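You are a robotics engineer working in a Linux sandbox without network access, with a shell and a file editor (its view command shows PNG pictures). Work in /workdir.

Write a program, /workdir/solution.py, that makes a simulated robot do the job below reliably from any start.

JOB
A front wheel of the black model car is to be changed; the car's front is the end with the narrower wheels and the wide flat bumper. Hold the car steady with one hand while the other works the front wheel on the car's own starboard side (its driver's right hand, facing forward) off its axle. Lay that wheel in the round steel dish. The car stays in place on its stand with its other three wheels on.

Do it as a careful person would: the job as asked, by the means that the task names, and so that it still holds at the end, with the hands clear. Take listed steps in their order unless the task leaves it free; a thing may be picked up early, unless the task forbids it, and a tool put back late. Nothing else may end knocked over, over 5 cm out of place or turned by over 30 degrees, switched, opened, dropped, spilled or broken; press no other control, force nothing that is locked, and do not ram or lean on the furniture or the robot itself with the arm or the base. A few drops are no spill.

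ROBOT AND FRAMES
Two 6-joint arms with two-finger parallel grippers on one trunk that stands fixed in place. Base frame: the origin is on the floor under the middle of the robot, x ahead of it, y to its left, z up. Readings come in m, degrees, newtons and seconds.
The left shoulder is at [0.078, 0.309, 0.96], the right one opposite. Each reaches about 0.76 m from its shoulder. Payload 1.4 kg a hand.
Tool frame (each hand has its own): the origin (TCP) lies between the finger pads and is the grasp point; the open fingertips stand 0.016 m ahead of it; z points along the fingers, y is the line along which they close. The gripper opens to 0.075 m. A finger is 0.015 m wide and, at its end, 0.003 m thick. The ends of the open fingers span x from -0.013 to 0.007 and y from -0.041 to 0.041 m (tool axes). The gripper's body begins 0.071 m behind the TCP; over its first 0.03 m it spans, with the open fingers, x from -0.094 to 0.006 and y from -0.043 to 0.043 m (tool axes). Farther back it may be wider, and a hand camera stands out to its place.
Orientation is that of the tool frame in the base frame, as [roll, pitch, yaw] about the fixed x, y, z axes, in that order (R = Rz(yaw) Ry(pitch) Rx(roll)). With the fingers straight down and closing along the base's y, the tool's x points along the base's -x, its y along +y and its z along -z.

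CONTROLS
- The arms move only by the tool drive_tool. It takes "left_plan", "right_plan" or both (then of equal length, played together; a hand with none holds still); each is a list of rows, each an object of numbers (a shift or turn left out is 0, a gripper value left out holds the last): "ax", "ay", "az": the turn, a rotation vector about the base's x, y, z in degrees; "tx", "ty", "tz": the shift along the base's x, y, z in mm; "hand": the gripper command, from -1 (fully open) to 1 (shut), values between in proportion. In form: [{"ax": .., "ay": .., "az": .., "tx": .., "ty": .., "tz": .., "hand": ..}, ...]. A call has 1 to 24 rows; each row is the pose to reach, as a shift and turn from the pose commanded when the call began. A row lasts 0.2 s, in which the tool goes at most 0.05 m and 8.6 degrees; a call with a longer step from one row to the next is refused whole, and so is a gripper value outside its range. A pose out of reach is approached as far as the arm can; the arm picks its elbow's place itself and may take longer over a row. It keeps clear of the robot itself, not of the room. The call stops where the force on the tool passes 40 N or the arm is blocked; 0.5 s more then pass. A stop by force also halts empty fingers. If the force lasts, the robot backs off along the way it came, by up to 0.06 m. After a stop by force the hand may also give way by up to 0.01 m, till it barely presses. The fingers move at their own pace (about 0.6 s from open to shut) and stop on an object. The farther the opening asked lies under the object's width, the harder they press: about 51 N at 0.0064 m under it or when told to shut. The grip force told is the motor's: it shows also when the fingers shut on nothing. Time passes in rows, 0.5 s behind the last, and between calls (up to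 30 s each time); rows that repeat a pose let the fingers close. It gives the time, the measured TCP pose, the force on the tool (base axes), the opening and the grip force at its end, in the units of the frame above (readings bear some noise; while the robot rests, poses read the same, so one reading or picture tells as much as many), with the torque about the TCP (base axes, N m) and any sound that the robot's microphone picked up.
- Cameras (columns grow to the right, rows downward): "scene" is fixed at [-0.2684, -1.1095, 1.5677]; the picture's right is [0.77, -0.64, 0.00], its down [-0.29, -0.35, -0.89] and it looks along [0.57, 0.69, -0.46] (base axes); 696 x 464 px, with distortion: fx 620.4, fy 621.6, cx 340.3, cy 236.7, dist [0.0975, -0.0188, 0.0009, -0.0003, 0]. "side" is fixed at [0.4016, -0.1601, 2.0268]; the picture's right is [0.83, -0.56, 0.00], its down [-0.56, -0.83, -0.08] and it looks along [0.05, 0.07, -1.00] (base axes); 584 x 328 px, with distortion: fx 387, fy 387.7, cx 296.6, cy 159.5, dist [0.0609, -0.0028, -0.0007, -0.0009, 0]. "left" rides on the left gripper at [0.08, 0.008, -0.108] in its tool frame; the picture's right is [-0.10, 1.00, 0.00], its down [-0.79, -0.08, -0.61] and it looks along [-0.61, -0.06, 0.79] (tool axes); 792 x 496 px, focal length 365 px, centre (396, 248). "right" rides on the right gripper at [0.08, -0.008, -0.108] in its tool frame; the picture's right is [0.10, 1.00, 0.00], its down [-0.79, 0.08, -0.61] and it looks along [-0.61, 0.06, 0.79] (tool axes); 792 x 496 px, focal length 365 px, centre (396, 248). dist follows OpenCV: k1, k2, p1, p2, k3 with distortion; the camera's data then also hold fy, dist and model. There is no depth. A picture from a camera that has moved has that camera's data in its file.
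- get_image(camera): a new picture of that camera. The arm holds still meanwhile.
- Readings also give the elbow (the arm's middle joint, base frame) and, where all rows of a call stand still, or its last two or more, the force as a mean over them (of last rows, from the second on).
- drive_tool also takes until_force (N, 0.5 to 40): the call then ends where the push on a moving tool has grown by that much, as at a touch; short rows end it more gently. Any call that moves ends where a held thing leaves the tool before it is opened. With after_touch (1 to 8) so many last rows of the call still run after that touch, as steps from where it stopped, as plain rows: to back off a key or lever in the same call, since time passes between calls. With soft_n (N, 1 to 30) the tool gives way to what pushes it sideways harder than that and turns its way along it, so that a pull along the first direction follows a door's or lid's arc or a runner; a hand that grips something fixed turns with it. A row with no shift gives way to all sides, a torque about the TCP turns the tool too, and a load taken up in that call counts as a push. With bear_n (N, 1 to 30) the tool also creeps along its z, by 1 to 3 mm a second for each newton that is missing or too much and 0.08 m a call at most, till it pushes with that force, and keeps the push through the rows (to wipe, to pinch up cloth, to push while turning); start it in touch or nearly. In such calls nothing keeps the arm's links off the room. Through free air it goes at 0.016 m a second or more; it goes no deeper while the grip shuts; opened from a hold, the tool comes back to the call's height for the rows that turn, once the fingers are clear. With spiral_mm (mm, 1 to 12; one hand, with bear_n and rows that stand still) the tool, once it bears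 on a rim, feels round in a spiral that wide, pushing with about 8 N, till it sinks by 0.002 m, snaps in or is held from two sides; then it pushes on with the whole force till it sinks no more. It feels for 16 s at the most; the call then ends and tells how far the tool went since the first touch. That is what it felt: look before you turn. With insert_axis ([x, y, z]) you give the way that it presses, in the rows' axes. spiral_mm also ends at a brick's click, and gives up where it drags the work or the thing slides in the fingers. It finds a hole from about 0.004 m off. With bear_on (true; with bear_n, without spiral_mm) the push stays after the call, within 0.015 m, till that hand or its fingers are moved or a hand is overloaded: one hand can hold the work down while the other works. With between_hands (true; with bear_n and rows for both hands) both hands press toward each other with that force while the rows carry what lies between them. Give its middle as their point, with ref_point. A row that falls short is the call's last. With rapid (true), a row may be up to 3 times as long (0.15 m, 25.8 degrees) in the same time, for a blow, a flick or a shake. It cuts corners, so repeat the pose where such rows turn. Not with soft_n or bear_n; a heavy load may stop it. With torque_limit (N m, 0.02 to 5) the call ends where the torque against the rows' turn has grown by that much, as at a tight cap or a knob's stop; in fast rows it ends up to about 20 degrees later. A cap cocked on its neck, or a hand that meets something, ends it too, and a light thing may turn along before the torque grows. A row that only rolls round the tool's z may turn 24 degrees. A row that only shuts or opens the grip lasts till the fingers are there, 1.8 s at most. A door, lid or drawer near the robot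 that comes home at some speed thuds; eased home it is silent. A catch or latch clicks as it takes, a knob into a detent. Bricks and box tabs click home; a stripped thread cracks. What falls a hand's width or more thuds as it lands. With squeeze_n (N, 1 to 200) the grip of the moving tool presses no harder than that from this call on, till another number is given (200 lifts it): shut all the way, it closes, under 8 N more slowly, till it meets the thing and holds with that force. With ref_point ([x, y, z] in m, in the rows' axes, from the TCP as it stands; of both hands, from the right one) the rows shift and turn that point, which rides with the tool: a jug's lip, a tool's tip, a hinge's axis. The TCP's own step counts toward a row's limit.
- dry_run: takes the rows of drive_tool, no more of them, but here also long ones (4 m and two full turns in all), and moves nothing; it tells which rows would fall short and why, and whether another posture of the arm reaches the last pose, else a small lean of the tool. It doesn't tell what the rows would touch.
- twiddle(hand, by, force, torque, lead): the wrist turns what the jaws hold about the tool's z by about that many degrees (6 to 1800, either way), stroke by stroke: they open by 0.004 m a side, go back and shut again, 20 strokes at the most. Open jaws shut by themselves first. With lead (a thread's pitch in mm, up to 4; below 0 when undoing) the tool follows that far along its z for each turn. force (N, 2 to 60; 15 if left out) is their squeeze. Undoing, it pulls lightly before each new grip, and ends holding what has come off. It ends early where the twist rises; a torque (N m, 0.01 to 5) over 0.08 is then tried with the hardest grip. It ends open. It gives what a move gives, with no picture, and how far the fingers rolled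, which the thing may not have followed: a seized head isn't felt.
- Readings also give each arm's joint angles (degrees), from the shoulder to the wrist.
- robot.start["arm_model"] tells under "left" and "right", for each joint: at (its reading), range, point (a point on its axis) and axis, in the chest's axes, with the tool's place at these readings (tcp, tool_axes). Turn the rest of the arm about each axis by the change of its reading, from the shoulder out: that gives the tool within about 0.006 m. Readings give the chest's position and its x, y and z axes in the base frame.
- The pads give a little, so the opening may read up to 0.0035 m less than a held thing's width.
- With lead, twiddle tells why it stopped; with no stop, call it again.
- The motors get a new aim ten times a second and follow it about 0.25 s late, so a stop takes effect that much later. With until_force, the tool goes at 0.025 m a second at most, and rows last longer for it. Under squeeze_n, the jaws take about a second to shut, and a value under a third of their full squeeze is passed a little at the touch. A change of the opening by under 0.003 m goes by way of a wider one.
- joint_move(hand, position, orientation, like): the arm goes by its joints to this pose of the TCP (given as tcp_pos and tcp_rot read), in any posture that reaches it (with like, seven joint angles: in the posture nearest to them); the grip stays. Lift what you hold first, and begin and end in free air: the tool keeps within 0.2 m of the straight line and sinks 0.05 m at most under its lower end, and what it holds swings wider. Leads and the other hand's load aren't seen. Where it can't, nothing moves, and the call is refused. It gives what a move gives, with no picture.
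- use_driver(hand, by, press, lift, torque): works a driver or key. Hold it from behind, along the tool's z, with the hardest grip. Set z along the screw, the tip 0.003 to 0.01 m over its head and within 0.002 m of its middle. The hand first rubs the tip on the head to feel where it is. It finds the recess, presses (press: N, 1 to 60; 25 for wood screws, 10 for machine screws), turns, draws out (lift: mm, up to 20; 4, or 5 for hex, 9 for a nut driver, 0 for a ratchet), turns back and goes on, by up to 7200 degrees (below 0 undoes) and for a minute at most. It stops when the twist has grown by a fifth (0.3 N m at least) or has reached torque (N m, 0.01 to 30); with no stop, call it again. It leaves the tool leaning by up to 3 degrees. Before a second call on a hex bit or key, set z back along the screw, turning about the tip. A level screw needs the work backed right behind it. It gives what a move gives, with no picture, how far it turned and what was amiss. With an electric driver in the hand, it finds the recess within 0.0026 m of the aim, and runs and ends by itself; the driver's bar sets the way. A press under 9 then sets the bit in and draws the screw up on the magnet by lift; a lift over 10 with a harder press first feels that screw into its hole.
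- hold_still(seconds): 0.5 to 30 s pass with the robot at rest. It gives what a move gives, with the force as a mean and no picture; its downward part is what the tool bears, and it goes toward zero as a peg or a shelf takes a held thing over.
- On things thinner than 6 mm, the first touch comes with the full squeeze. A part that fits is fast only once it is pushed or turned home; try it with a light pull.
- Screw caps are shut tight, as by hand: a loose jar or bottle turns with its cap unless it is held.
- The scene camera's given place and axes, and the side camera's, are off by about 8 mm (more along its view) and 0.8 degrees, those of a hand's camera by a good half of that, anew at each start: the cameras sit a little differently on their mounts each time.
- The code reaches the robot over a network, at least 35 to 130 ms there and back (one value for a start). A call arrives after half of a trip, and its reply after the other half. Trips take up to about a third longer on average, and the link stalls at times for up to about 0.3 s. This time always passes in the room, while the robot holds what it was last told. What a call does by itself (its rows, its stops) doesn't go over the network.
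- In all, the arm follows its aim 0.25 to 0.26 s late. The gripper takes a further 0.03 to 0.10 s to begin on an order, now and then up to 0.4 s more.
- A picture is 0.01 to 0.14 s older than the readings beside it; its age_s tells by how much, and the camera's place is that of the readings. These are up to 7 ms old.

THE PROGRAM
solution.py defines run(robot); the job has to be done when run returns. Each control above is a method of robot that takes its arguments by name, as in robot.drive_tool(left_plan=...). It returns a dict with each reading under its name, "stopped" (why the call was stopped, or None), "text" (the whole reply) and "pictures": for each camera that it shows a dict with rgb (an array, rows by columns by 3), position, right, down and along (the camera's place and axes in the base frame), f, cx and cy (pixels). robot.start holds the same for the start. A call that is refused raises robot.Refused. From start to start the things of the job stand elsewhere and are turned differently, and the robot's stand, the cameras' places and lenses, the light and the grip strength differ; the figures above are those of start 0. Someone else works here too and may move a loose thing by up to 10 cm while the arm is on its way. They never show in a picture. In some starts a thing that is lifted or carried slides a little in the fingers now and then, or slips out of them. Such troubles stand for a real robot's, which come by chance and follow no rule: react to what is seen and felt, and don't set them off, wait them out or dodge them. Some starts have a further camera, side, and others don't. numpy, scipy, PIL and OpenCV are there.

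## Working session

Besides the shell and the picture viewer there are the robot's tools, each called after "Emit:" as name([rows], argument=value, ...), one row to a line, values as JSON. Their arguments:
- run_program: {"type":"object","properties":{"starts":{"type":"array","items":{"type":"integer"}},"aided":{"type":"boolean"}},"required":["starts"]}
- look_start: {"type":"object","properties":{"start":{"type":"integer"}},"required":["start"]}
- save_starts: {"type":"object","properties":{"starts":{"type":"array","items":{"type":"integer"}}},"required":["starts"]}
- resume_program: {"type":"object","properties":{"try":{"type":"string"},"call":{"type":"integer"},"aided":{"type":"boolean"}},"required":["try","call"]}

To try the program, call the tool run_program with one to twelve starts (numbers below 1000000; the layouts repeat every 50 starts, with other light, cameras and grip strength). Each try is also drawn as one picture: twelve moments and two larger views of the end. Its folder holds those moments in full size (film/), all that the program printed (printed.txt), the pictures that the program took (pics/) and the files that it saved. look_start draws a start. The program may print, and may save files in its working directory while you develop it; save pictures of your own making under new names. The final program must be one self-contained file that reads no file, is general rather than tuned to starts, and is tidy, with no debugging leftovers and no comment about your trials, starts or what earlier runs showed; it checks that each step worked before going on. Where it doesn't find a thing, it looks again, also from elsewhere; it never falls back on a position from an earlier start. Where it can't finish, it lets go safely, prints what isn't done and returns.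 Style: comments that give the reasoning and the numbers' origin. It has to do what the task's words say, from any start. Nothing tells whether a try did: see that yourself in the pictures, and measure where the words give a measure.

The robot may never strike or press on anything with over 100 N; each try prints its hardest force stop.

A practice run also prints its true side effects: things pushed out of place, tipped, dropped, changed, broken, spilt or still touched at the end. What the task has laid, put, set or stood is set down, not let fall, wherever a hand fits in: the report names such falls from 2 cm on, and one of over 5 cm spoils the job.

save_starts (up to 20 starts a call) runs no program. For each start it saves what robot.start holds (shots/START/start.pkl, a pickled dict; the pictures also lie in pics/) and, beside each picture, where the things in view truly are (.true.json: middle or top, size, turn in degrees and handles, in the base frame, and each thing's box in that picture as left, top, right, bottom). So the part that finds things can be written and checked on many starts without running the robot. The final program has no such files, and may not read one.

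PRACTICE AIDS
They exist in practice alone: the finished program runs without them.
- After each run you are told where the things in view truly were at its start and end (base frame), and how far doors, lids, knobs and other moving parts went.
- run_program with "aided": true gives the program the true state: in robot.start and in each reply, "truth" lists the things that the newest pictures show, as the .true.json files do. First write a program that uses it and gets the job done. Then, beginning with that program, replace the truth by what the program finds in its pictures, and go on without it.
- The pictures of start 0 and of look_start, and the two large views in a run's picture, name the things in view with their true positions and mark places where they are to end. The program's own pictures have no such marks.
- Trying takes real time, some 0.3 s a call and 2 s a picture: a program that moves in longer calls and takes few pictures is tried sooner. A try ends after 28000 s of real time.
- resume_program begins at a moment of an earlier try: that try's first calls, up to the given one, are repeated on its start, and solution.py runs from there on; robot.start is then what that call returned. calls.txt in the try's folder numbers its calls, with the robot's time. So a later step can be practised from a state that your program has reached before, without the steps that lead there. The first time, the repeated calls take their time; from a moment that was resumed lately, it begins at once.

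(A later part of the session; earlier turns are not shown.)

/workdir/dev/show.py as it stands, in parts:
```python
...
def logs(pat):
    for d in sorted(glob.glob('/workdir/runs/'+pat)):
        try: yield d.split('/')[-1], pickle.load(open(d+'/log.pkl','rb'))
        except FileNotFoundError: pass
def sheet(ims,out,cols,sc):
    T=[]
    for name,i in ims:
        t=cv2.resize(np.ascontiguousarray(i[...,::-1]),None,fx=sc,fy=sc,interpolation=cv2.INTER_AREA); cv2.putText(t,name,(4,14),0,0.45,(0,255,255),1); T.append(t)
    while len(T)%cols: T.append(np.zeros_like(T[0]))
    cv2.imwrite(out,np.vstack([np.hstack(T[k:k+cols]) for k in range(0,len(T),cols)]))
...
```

View /workdir/pics/m1.png

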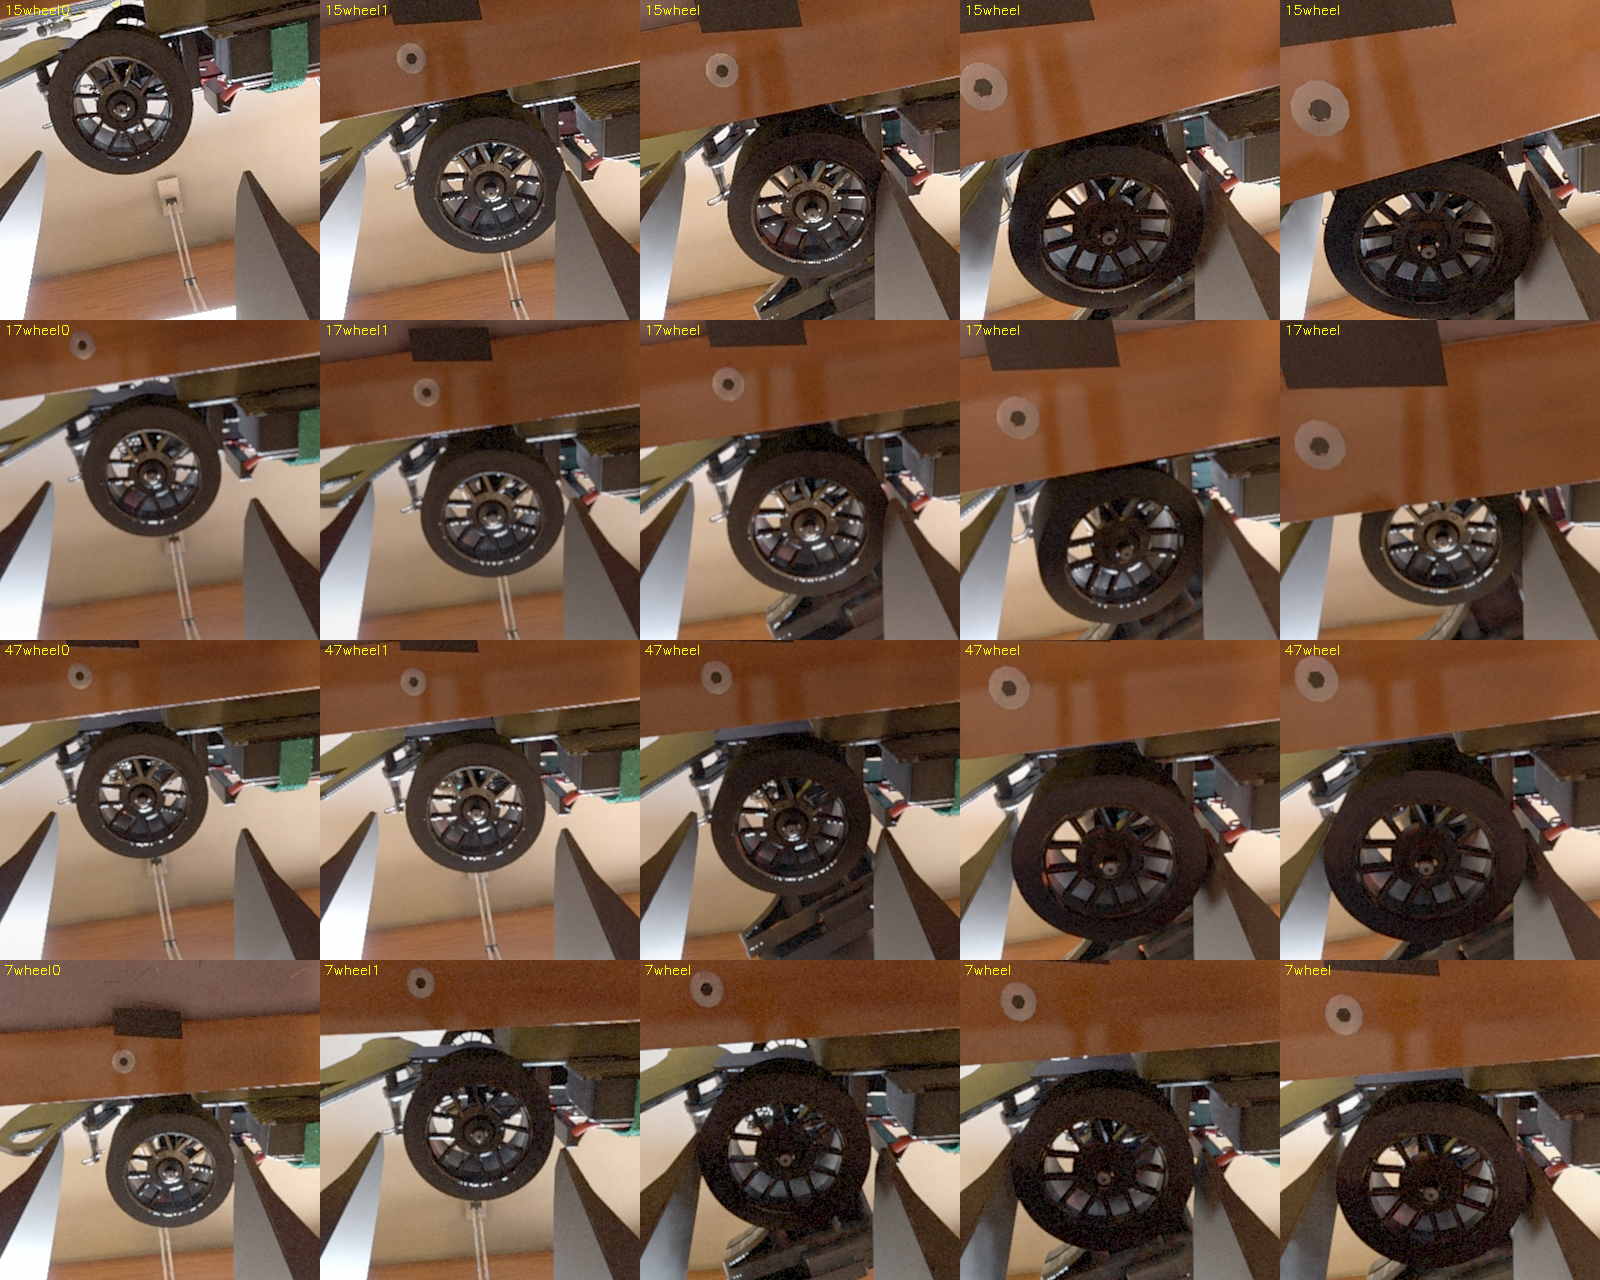

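```bash
cd /workdir && ls . dev runs && cat dev/r1.py
```

```text
.:
dev
pics
runs
shots
solution.py
start0

dev:
base.py
clear.py
common.py
crop.py
ik0.py
job1.py
kin.py
mont.py
r1.py
sfm.py
show.py
stiff.py
vis0.py

runs:
004_start20
005_start25
006_start3
007_start3
008_start3
009_start25
009_start41
010_start3
011_start25
011_start41
012_start13
012_start2
012_start41
013_start25
013_start41
014_start41
015_start25
016_start0
016_start1
016_start15
016_start17
016_start41
016_start47
016_start6
016_start7
import pickle
import cv2
import numpy as np
from scipy import ndimage as ndi
from scipy.optimize import least_squares, minimize
from scipy.spatial.transform import Rotation as Rot

UP = np.array([0.0, 0.0, 1.0])
TIP = np.array([0.0, 0.0, 0.016])
STIFFNESS = np.array([80.0, 80.0, 80.0, 10.0, 10.0, 10.0])

def turn(axis, degrees):
    return Rot.from_rotvec(np.asarray(axis, float) * degrees, degrees=True).as_matrix()

def rotvec(R):
    return Rot.from_matrix(R).as_rotvec(degrees=True)

def ori(pitch, yaw=0.0, roll=0.0):
    return turn(UP, yaw) @ turn([0, -1, 0], pitch) @ np.diag([-1.0, 1.0, -1.0]) @ turn(UP, roll)

def ramp(change, step=0.03, rows=1):
    n = max(rows, np.linalg.norm(change[:3]) / step, np.linalg.norm(change[3:]) / 6)
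    n = int(min(24, np.ceil(n)))
    return [change * (i + 1) / n for i in range(n)]

class Arm:
    def __init__(self, rig, side):
        self.rig, self.side = rig, side
        model = rig.state['arm_model'][side]
        chest = np.array(rig.state['chest position'])
        self.live = [i for i, a in enumerate(model['axis']) if np.any(a)]
        self.axes = np.array(model['axis'], float)[self.live]
        self.axes /= np.linalg.norm(self.axes, axis=1)[:, None]
        self.points = np.array(model['point'])[self.live] + chest
        self.zero = np.array(model['at'])[self.live]
        self.limits = np.array(model['range'], float)[self.live].T
        self.tool = np.array(model['tcp']) + chest, Rot.from_matrix(np.array(model['tool_axes']).T).as_matrix()
    @property
    def pos(self): return np.array(self.rig.state[self.side + '_tcp_pos'])
    @property
    def rot(self): return Rot.from_euler('xyz', self.rig.state[self.side + '_tcp_rot'], degrees=True).as_matrix()
    @property
    def joints(self): return np.array(self.rig.state[self.side + '_joint angles'])[self.live]
    @property
    def width(self): return self.rig.state[self.side + '_width']
    @property
    def force(self): return np.array(self.rig.state[self.side + '_contact_force'])
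    def fk(self, q):
        R, t = np.eye(3), np.zeros(3)
        for point, Ri in zip(self.points, Rot.from_rotvec(self.axes * (q - self.zero)[:, None], degrees=True).as_matrix()):
            t, R = t + R @ (point - Ri @ point), R @ Ri
        return R @ self.tool[0] + t, R @ self.tool[1]
    def ik(self, p, R):
        def miss(q):
            a, A = self.fk(q)
            return np.r_[(a - p) * 1000, rotvec(A @ R.T) * 3]
        r = least_squares(miss, np.array([0, 40, 80, 30, 90, 0.0]), bounds=self.limits)
        return r.x, np.linalg.norm(r.fun)
    def posture(self, target, R, point=np.zeros(3), start=None):
        def miss(q):
            p, Q = self.fk(q)
            return np.r_[(p + Q @ point - target) * 5000, rotvec(Q @ R.T)]
        lo, hi = self.limits + [[6], [-6]]; lo[2] = 35
        return least_squares(miss, np.clip(self.joints if start is None else start, lo + 1, hi - 1), bounds=(lo, hi)).x
    def travel(self, target, R, point=np.zeros(3), step=0.03, grip=None):
        here, R0 = self.pos + self.rot @ point, self.rot
        swing = rotvec(self.fk(self.posture(target, R, point))[1] @ R0.T)
        q, rows = self.joints, []
        for c in ramp(np.r_[target - here, swing], step):
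            q = self.posture(here + c[:3], turn(c[3:], 1) @ R0, point, q)
            p, Q = self.fk(q)
            rows.append(np.r_[p - self.pos, rotvec(Q @ R0.T)])
        return self.rig.drive({self: rows}, grip)
    def azimuth(self, p):
        d = p - self.points[0]
        return np.degrees(np.arctan2(d[1], d[0]))
    def give(self, q, force):
        def tip(q):
            p, R = self.fk(q); return p + R @ TIP
        torque = np.array([(tip(q + d) - tip(q - d)) @ force for d in np.eye(6) * 0.5]) / np.radians(1)
        return np.degrees(torque / STIFFNESS)
    def between(self, q0, q1):
        (p0, R0), (p1, R1) = self.fk(q0), self.fk(q1)
        return np.r_[p1 - p0, rotvec(R1 @ R0.T)]
    def move(self, p, R=None, step=0.03, grip=None, **kw):
        change = np.r_[np.asarray(p) - self.pos, np.zeros(3) if R is None else rotvec(R @ self.rot.T)]
        return self.rig.drive({self: ramp(change, step)}, grip, **kw)
    def shift(self, change, step=0.03, **kw):
        return self.rig.drive({self: ramp(np.r_[change, 0, 0, 0][:6], step)}, **kw)
    def grip(self, value, **kw):
        return self.rig.drive({self: [np.zeros(6)] * 3}, value, **kw)
    def settle(self, p, R, tol=0.0015, tries=4):
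        self.move(p, R, 0.015)
        for _ in range(tries):
            if np.linalg.norm(p - self.pos) < tol: break
            self.shift(0.7 * (p - self.pos))


class Rig:
    def __init__(self, robot):
        self.robot, self.state = robot, robot.start
        self.left, self.right = Arm(self, 'left'), Arm(self, 'right')
        self.log = []; self.T = {}; self.note(robot.start)
    def note(self, r):
        for t in r.get('truth') or []:
            if t['name'] == 'front wheel' and abs(t['yaw'] - 94) < 30 and t['tilt'] > 80: continue
            self.T[t['name']] = t
    def drive(self, plans, grip=None, **kw):
        for arm, changes in plans.items():
            rows = [dict(zip(('tx', 'ty', 'tz', 'ax', 'ay', 'az'), map(float, np.r_[c[:3] * 1000, c[3:]]))) for c in changes]
            kw[arm.side + '_plan'] = rows if grip is None else [dict(r, hand=grip) for r in rows]
        r = self.state = self.robot.drive_tool(**kw)
        short = [k for k in r if 'reach' in k]
        if short or r['stopped'] or 'heard' in r: print('!!', r['t'], [r[k] for k in short], r['stopped'], r.get('heard'))
        return not short and not r['stopped']
    def look(self, cam, tag=''):
        r = self.robot.get_image(camera=cam); self.note(r)
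        if tag: self.log.append(dict(tag=tag, cam=cam, pic=r['pictures'][cam], state={k: v for k, v in self.state.items() if k not in ('pictures', 'text', 'truth')}, truth=dict(self.T)))
        return r['pictures'][cam]
    def report(self, tag):
        self.look('scene'); T = self.T
        print(tag, self.state['t'], 'car', T['model car']['centre'], T['model car']['yaw'], T['model car']['tilt'], 'w', T['front wheel']['centre'], 'Ltip', self.left.pos + self.left.rot @ TIP, self.left.force, 'R', self.right.pos, self.right.force)
    def save(self):
        pickle.dump(self.log, open('log.pkl', 'wb'))
```

```bash
cd /workdir && cat dev/vis0.py dev/job1.py dev/common.py dev/show.py
```

```text
import cv2
from scipy.optimize import minimize
from scipy import ndimage as ndi

class View:
    def __init__(s, pic, mount=np.zeros(3)):
        s.rgb = np.asarray(pic['rgb'])
        U, _, Vt = np.linalg.svd(np.array([pic['right'], pic['down'], pic['along']], float).T)
        s.R = U @ Vt
        s.pos = np.array(pic['position'], float) + s.R @ mount
        s.f = np.array([pic['f'], pic.get('fy', pic['f'])]); s.c = np.array([pic['cx'], pic['cy']])
        s.log = np.log(cv2.GaussianBlur(s.rgb.astype(np.float32).mean(2), (0, 0), 0.8) + 6)
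    def project(s, P):
        q = (P - s.pos) @ s.R
        return q[..., :2] / np.maximum(q[..., 2:], 1e-3) * s.f + s.c
    def ray(s, uv):
        uv = (np.asarray(uv, float) - s.c) / s.f
        return np.concatenate([uv, np.ones_like(uv[..., :1])], -1) @ s.R.T
    def sample(s, img, P):
        uv = s.project(P)
        return ndi.map_coordinates(img, [uv[..., 1], uv[..., 0]], order=1, mode='nearest')

def ring(axis, n):
    a = np.cross(axis, [0, 0, 1.0]) if abs(axis[2]) < 0.9 else np.cross(axis, [1.0, 0, 0])
    a /= np.linalg.norm(a); b = np.cross(axis, a)
    t = np.arange(n) * 2 * np.pi / n
    return np.cos(t)[:, None] * a + np.sin(t)[:, None] * b

def face_score(v, C, axis, r, d, n=48):
    u = ring(axis, n); C = C[..., None, :]
    out = v.sample(v.log, C + u * (r + d)); inn = v.sample(v.log, C + u * (r - d)); wall = v.sample(v.log, C + u * (r - 0.005))
    return np.tanh((out - inn) / 0.5).mean(-1) - wall.std(-1)

def fit_face(v, guess, axis, r=0.0345, span=0.024):
    g = np.arange(-span, span + 1e-6, 0.002)
    G = guess + np.stack(np.meshgrid(g, g, g[::2]), -1).reshape(-1, 3) @ v.R.T
    c = G[np.argmax(face_score(v, G, axis, r, 0.0025))]
    for d in (0.0015, 0.0007):
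        res = minimize(lambda x: -face_score(v, x, axis, r, d, 120), c, method='Nelder-Mead', options=dict(initial_simplex=c + np.vstack([np.zeros(3), np.eye(3) * d]), xatol=2e-5, fatol=1e-4))
        c = res.x
    return c, -res.fun

def tips(pic):
    g = cv2.GaussianBlur(np.asarray(pic['rgb']).astype(np.float32).mean(2), (0, 0), 0.7)
    bg = np.median(g[170:270, 350:450])
    lab, _ = ndi.label(g[140:300] < 0.62 * bg)
    out = []
    for lo, hi in ((200, 396), (396, 600)):
        l = lab[-1, lo:hi]; k = np.bincount(l[l > 0]).argmax()
        vv, uu = np.nonzero(lab == k)
        top = vv <= vv.min() + 3
        out.append((uu[top].mean(), vv.min() + 140))
    return np.array(out)

def mount_from(pic, uv, p, R):
    v = View(pic)
    P = p + np.array([[0.003, -0.0385, 0.016], [0.003, 0.0385, 0.016]]) @ R.T
    d = v.ray(uv); d /= np.linalg.norm(d, axis=1)[:, None]
    A = np.vstack([np.eye(3) - np.outer(x, x) for x in d]); b = np.concatenate([(np.eye(3) - np.outer(x, x)) @ q for x, q in zip(d, P)])
    pos = np.linalg.lstsq(A, b, rcond=None)[0]
    return v.R.T @ (pos - v.pos), np.linalg.norm(A @ pos - b)
def run(robot):
    np.set_printoptions(precision=3, suppress=True)
    g = Rig(robot)
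    try: job(g)
    finally: g.save()

def job(g):
    L, Rr = g.left, g.right
    RC = turn(UP, 3.6); a = RC[:, 0]
    L.travel([0.36, 0.17, 1.08], ori(55)); Rr.travel([0.36, -0.17, 1.08], ori(55))
    m = {}
    for arm in (L, Rr):
        pic = g.look(arm.side, 'cal'); m[arm], e = mount_from(pic, tips(pic), arm.pos, arm.rot)
    L.travel([0.33, 0.13, 1.11], ori(26, -8)); g.look('left', 'survey')
    Rr.travel([0.31, -0.40, 1.11], ori(26, -5)); g.look('right', 'survey')
    w = np.array(g.T['model car']['centre']) + [-.106, -.116, -.04]
    R = turn(a, 14) @ ori(82, 3.6)
    face = w - a * 0.0175
    Rr.travel(face - a * 0.065 + UP * 0.12, R); Rr.travel(face - a * 0.06, R)
    face, sc = fit_face(View(g.look('right', 'wheel0'), m[Rr]), face, a)
    Rr.settle(face - a * 0.04, R, 0.003)
    face, sc = fit_face(View(g.look('right', 'wheel1'), m[Rr]), face, a, span=0.008)
    spot = w + RC @ [0.09, 0.025, 0.016]
    RL = L.fk(L.posture(spot + UP * 0.02, ori(24, L.azimuth(spot), 62), TIP))[1]
    L.travel(spot - RL[:, 2] * 0.08 + UP * 0.05, RL, TIP, grip=1); g.look('left', 'hover1')
    L.travel(spot - RL[:, 2] * 0.025 + UP * 0.025, RL, TIP); g.look('left', 'hover2')
    L.travel(spot + UP * 0.015, RL, TIP, 0.01); L.travel(spot - UP * 0.003, RL, TIP, 0.005)
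    q0 = L.joints; q1 = q0 + L.give(q0, -UP * 4); L.shift(L.between(q0, q1), 0.008)
    q = L.joints; tip0 = L.pos + L.rot @ TIP
    F = RC @ [0.5, -0.15, -1]
    N = min(15, 6.7 / np.abs(L.give(q, F)).max())
    g.look('left', 'pressed')
    for back in (0.022, 0.004, -0.012):
        Rr.settle(face - a * back, R)
        face, sc = fit_face(View(g.look('right', 'wheel'), m[Rr]), face, a, span=0.008)
    q2 = q + L.give(q, F * N); L.shift(L.between(q1, q2), 0.015)
    print('L', q.round(), ((tip0 - spot) * 1000).round(), round(N), L.force, 'face', ((face - (w - a * 0.0175)) * 1000).round(), round(sc, 2))
    Rr.grip(1); g.look('right', 'gripped')
    held, axis = Rr.rot.T @ (face + a * 0.0175 - Rr.pos), Rr.rot.T @ a
    p0 = Rr.pos; out = []
    for i in range(10):
        Rr.shift(-a * 0.003); out.append((round(3 * (i + 1) + (Rr.pos - p0) @ a * 1000), round(Rr.force @ a)))
        if 'heard' in g.state: break
    else: print('STUCK', out); return
    g.look('scene'); print(out, 'car', ((np.array(g.T['model car']['centre']) + [-.106, -.116, -.04] - w) * 1000).round(), g.T['model car']['yaw'])
    Rr.move(p0 - a * 0.045 + UP * 0.003, step=0.01); g.look('right', 'pulled')
    L.shift(L.between(q2, q), 0.02); L.travel(tip0 + UP * 0.04 - RL[:, 2] * 0.01, RL, TIP); L.travel(spot - RL[:, 2] * 0.08 + UP * 0.07, RL, TIP); L.travel([0.33, 0.13, 1.11], ori(26, -8)); g.look('left', 'after')
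    dz = face[2] - 0.896
    Rr.shift(UP * 0.045)
    for k in range(3):
        d = np.array(g.T['steel parts dish']['centre']); goal = np.r_[d[:2], 0.945 + dz]
        flat = ori(0, Rr.azimuth(goal), -90) @ Rot.align_vectors([UP], [axis])[0].as_matrix()
        here = Rr.pos + Rr.rot @ held
        if k and np.linalg.norm((goal - here)[:2]) < 0.008: break
        Rr.travel(goal, flat, held)
        g.look('right', 'dish'); print('over', ((Rr.pos + Rr.rot @ held - goal) * 1000).round(), Rr.width)
        if Rr.width < 0.03: g.look('scene', 'lost'); Rr.travel([0.33, -0.25, 1.11], ori(26, 0), grip=-1); g.look('right', 'lost'); print(g.T['front wheel']); return
    Rr.travel(np.r_[d[:2], 0.905 + dz], flat, held, 0.01); g.look('right', 'low')
    z = Rr.pos[2]
    for i in range(1, 8):
        Rr.shift(-UP * 0.01, 0.005)
        if Rr.pos[2] - (z - 0.01 * i) > 0.018: break
    g.look('right', 'down'); print('down', i, g.T['front wheel']['centre'], g.T['front wheel']['tilt'])
    Rr.grip(-1); Rr.shift(-Rr.rot[:, 2] * 0.05 + UP * 0.015, 0.01); g.look('right', 'released')
    Rr.travel(Rr.pos + [-0.05, 0, 0.05], Rr.rot); Rr.travel([0.31, -0.40, 1.11], ori(26, -5)); g.look('right', 'end')
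    print('end', g.T['front wheel']['centre'], g.T['front wheel']['tilt'], g.T['steel parts dish']['centre'])
import pickle, json, glob, numpy as np
def load(s):
    st=pickle.load(open(f'/workdir/shots/{s}/start.pkl','rb'))
    T={}
    for f in sorted(glob.glob(f'/workdir/shots/{s}/pics/*.true.json')):
        for t in json.load(open(f))['things']:
            T.setdefault(t['name'],t)
    return st,T
import sys,pickle,cv2,numpy as np,glob
def logs(pat):
    for d in sorted(glob.glob('/workdir/runs/'+pat)):
        try: yield d.split('/')[-1], pickle.load(open(d+'/log.pkl','rb'))
        except FileNotFoundError: pass
def sheet(ims,out,cols,sc):
    T=[]
    for name,i in ims:
        t=cv2.resize(np.ascontiguousarray(i[...,::-1]),None,fx=sc,fy=sc,interpolation=cv2.INTER_AREA); cv2.putText(t,name,(4,14),0,0.45,(0,255,255),1); T.append(t)
    while len(T)%cols: T.append(np.zeros_like(T[0]))
    cv2.imwrite(out,np.vstack([np.hstack(T[k:k+cols]) for k in range(0,len(T),cols)]))
if __name__=='__main__':
    pat,cam,tags,cols,sc=sys.argv[1:6]
    sheet([(n+' '+e['tag'],np.asarray(e['pic']['rgb'])) for n,L in logs(pat) for e in L if e['cam'] in cam and e['tag'] in tags.split(',')],'/workdir/pics/m1.png',int(cols),float(sc))
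```

```bash
cd /workdir && python dev/show.py '016*' left survey 2 1.0 && cp pics/m1.png pics/m2.png && python - <<'E'
import cv2
i=cv2.imread('/workdir/pics/m2.png'); cv2.imwrite('/workdir/pics/m1.png',i[:992]); cv2.imwrite('/workdir/pics/m2.png',i[992:])
E
```

```text
(no output)
```

View /workdir/pics/m1.png

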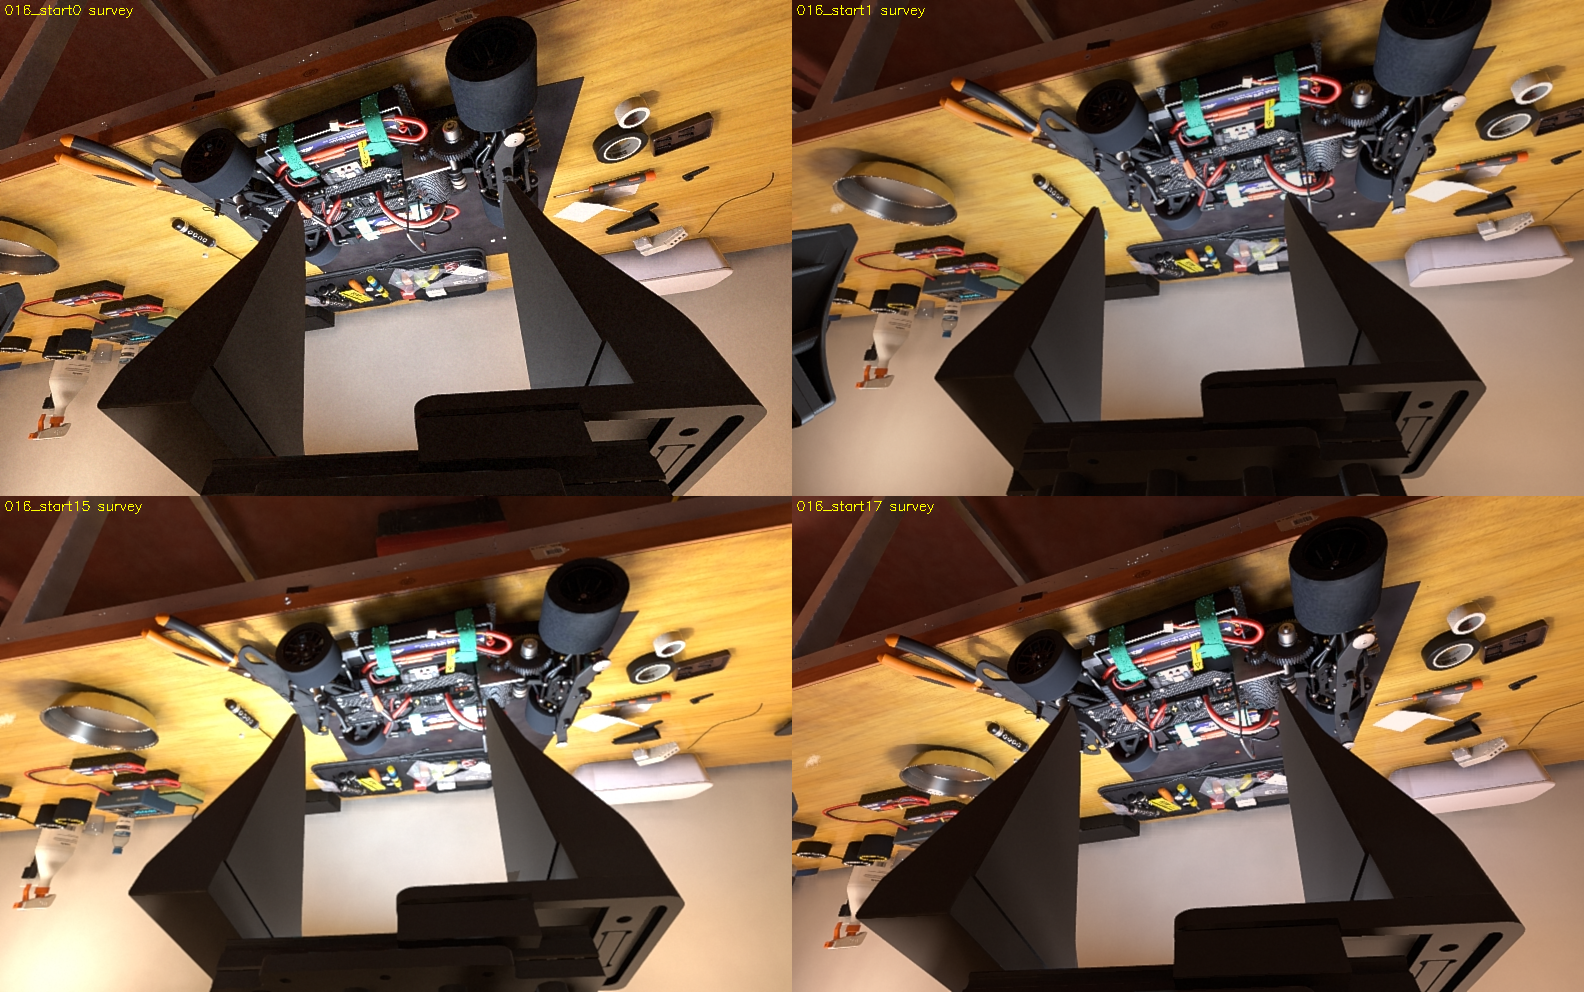

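View /workdir/pics/m2.png

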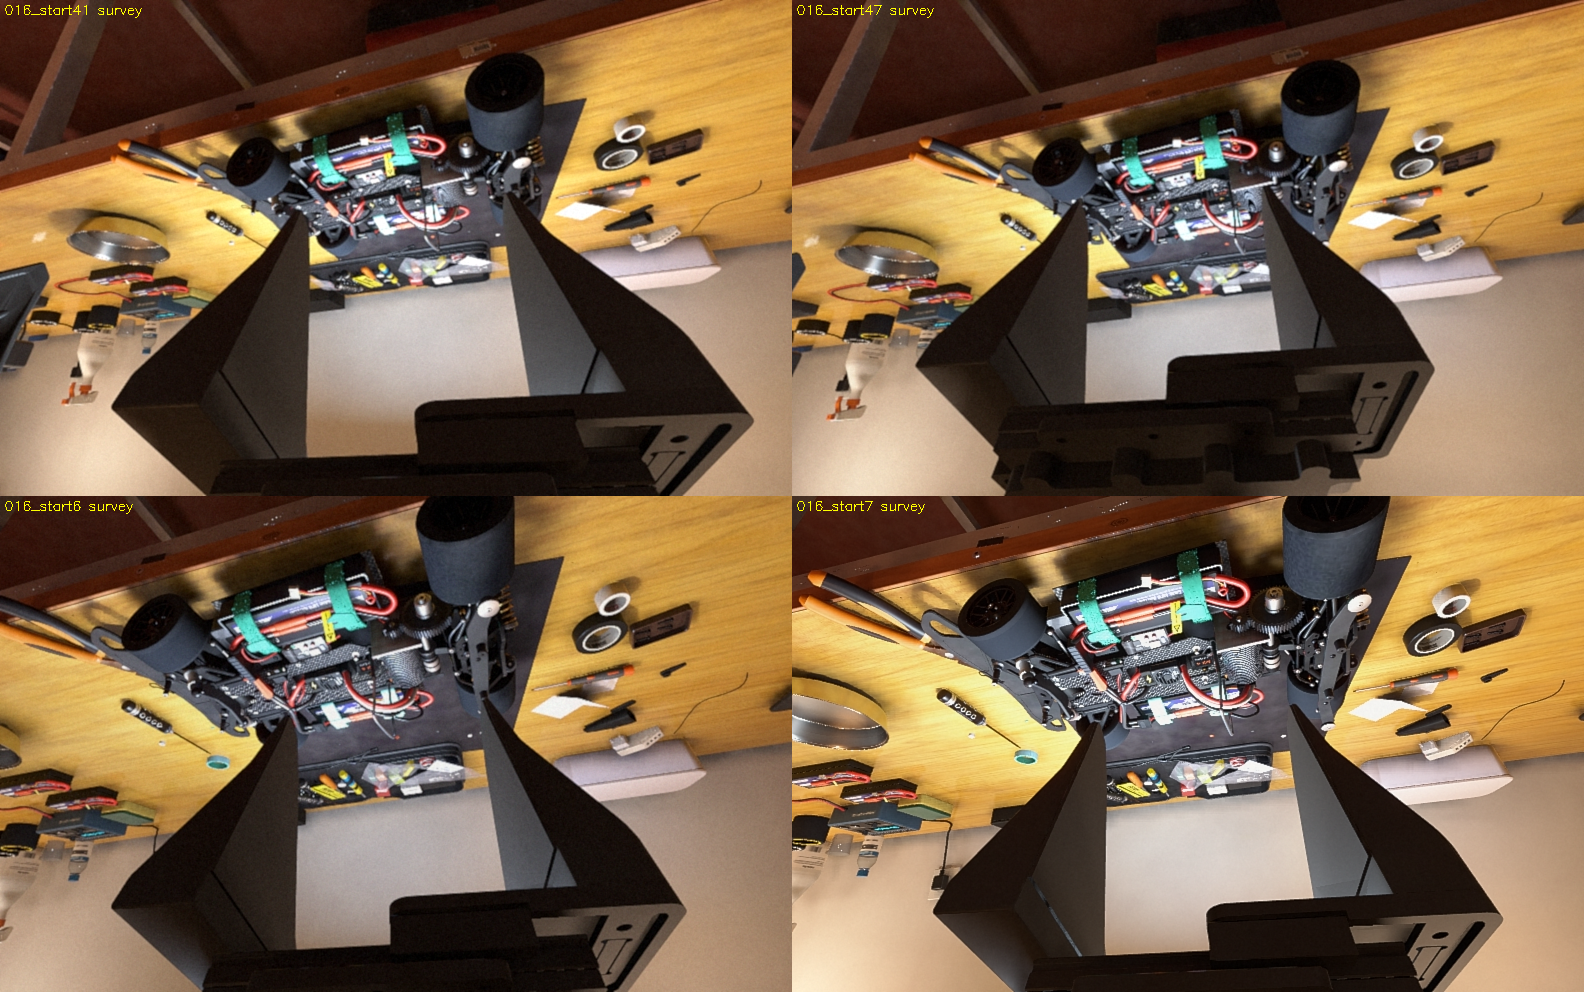

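```bash
cd /workdir && python - <<'E'
import sys; sys.path.insert(0,'dev')
from show import *
ims=[]
for n,L in logs('016*'):
    if n.split('start')[1] not in ('0','41','47','6','1'): continue
    seen=set()
    for e in L:
        if e['cam']=='right' and e['tag'] in ('survey','dish','released','end') and e['tag'] not in seen:
            seen.add(e['tag']); ims.append((n+' '+e['tag'],np.asarray(e['pic']['rgb'])))
sheet(ims,'pics/m1.png',4,0.6)
E
```

```text
(no output)
```

View /workdir/pics/m1.png

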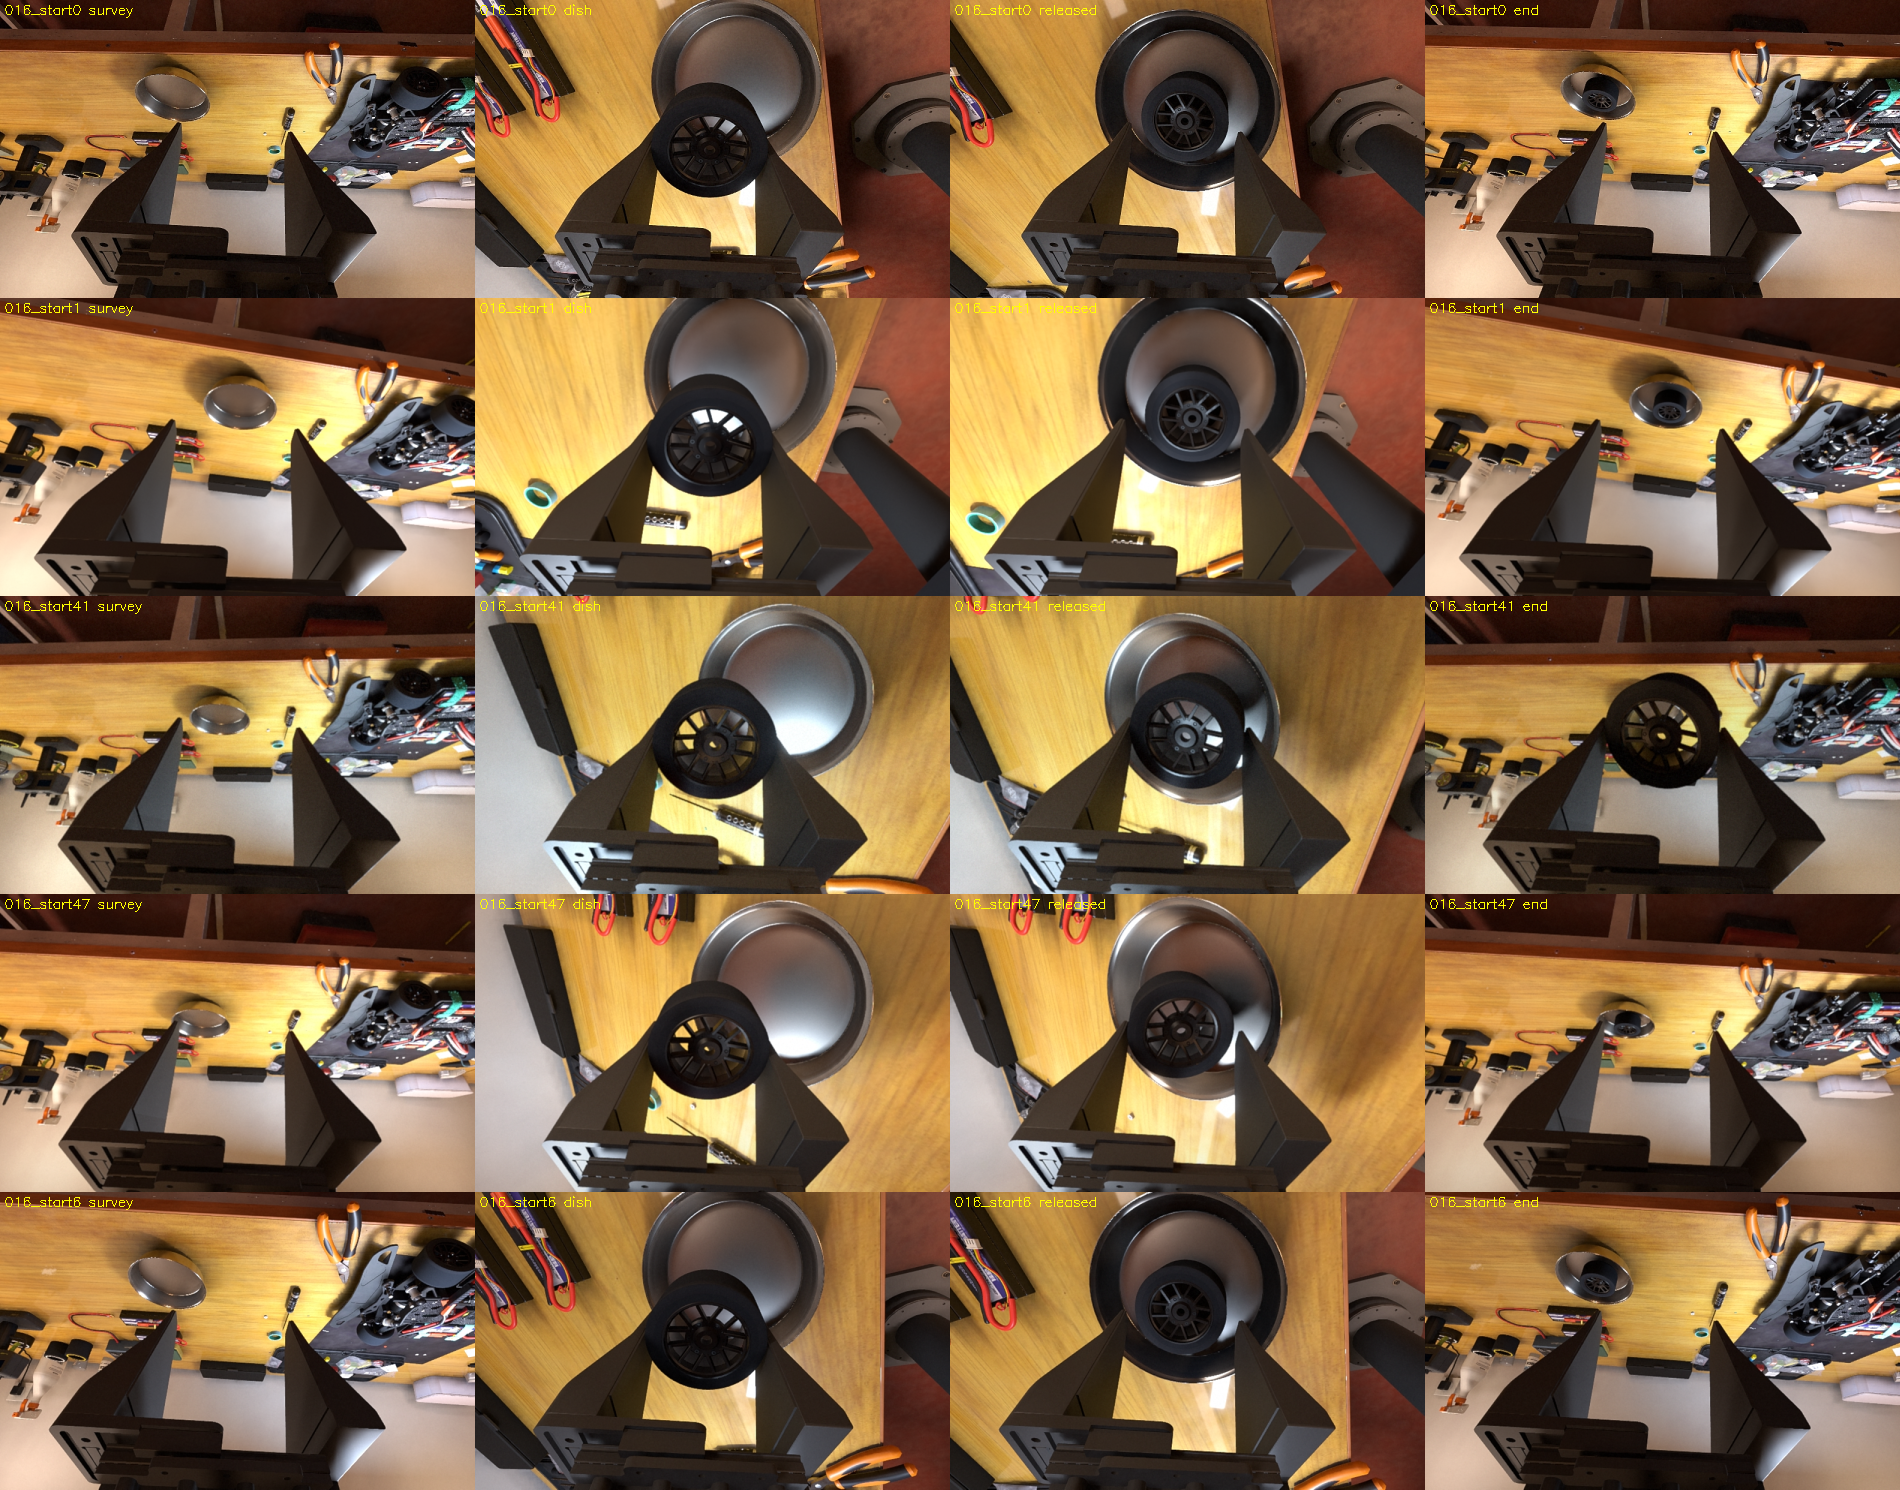

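```bash
cd /workdir && python - <<'E'
import sys; sys.path.insert(0,'dev')
from show import *
ims=[]
for n,L in list(logs('012*'))+list(logs('011*')):
    print(n,[(e['cam'][0],e['tag']) for e in L])
    W=[e for e in L if e['cam']=='right' and e['tag'].startswith('wheel')]
    for e in [W[0],W[1],W[2],W[-1]]:
        im=np.asarray(e['pic']['rgb']); im=(255*(im/255.)**0.6).astype(np.uint8)
        ims.append((n+' '+e['tag'],im[:380,130:660]))
sheet(ims[:16],'pics/m1.png',4,0.9)
ims=[]
for n,L in logs('016*'):
    if n.split('start')[1] not in ('0','41','6'): continue
    for e in L:
        if e['cam']=='left' and e['tag'] in ('hover1','hover2','pressed'):
            ims.append((n+' '+e['tag'],np.asarray(e['pic']['rgb'])))
sheet(ims,'pics/m2.png',3,0.8)
E
```

```text
012_start13 [('l', 'cal'), ('r', 'cal'), ('l', 'survey'), ('r', 'survey'), ('r', 'wheel0'), ('r', 'wheel1'), ('l', 'hover1'), ('l', 'hover2'), ('l', 'pressed'), ('r', 'wheel'), ('r', 'wheel'), ('r', 'wheel'), ('r', 'gripped'), ('r', 'pulled'), ('l', 'after'), ('r', 'dish'), ('r', 'low'), ('r', 'down'), ('r', 'released'), ('r', 'end')]
012_start2 [('l', 'cal'), ('r', 'cal'), ('l', 'survey'), ('r', 'survey'), ('r', 'wheel0'), ('r', 'wheel1'), ('l', 'hover1'), ('l', 'hover2'), ('l', 'pressed'), ('r', 'wheel'), ('r', 'wheel'), ('r', 'wheel'), ('r', 'gripped'), ('r', 'pulled'), ('l', 'after'), ('r', 'dish'), ('r', 'low'), ('r', 'down'), ('r', 'released'), ('r', 'end')]
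012_start41 [('l', 'cal'), ('r', 'cal'), ('l', 'survey'), ('r', 'survey'), ('r', 'wheel0'), ('r', 'wheel1'), ('l', 'hover1'), ('l', 'hover2'), ('l', 'pressed'), ('r', 'wheel'), ('r', 'wheel'), ('r', 'wheel'), ('r', 'gripped'), ('r', 'pulled'), ('l', 'after'), ('r', 'dish'), ('s', 'lost'), ('r', 'lost')]
011_start25 [('l', 'cal'), ('r', 'cal'), ('l', 'survey'), ('r', 'survey'), ('r', 'wheel'), ('l', 'hover1'), ('l', 'hover2'), ('l', 'hover3'), ('l', 'pressed'), ('r', 'wheel'), ('r', 'wheel'), ('r', 'wheel'), ('r', 'gripped'), ('r', 'pulled'), ('l', 'pulled')]
011_start41 [('l', 'cal'), ('r', 'cal'), ('l', 'survey'), ('r', 'survey'), ('r', 'wheel'), ('l', 'hover1'), ('l', 'hover2'), ('l', 'hover3'), ('l', 'pressed'), ('r', 'wheel'), ('r', 'wheel'), ('r', 'wheel'), ('r', 'gripped'), ('r', 'pulled'), ('l', 'pulled')]
```

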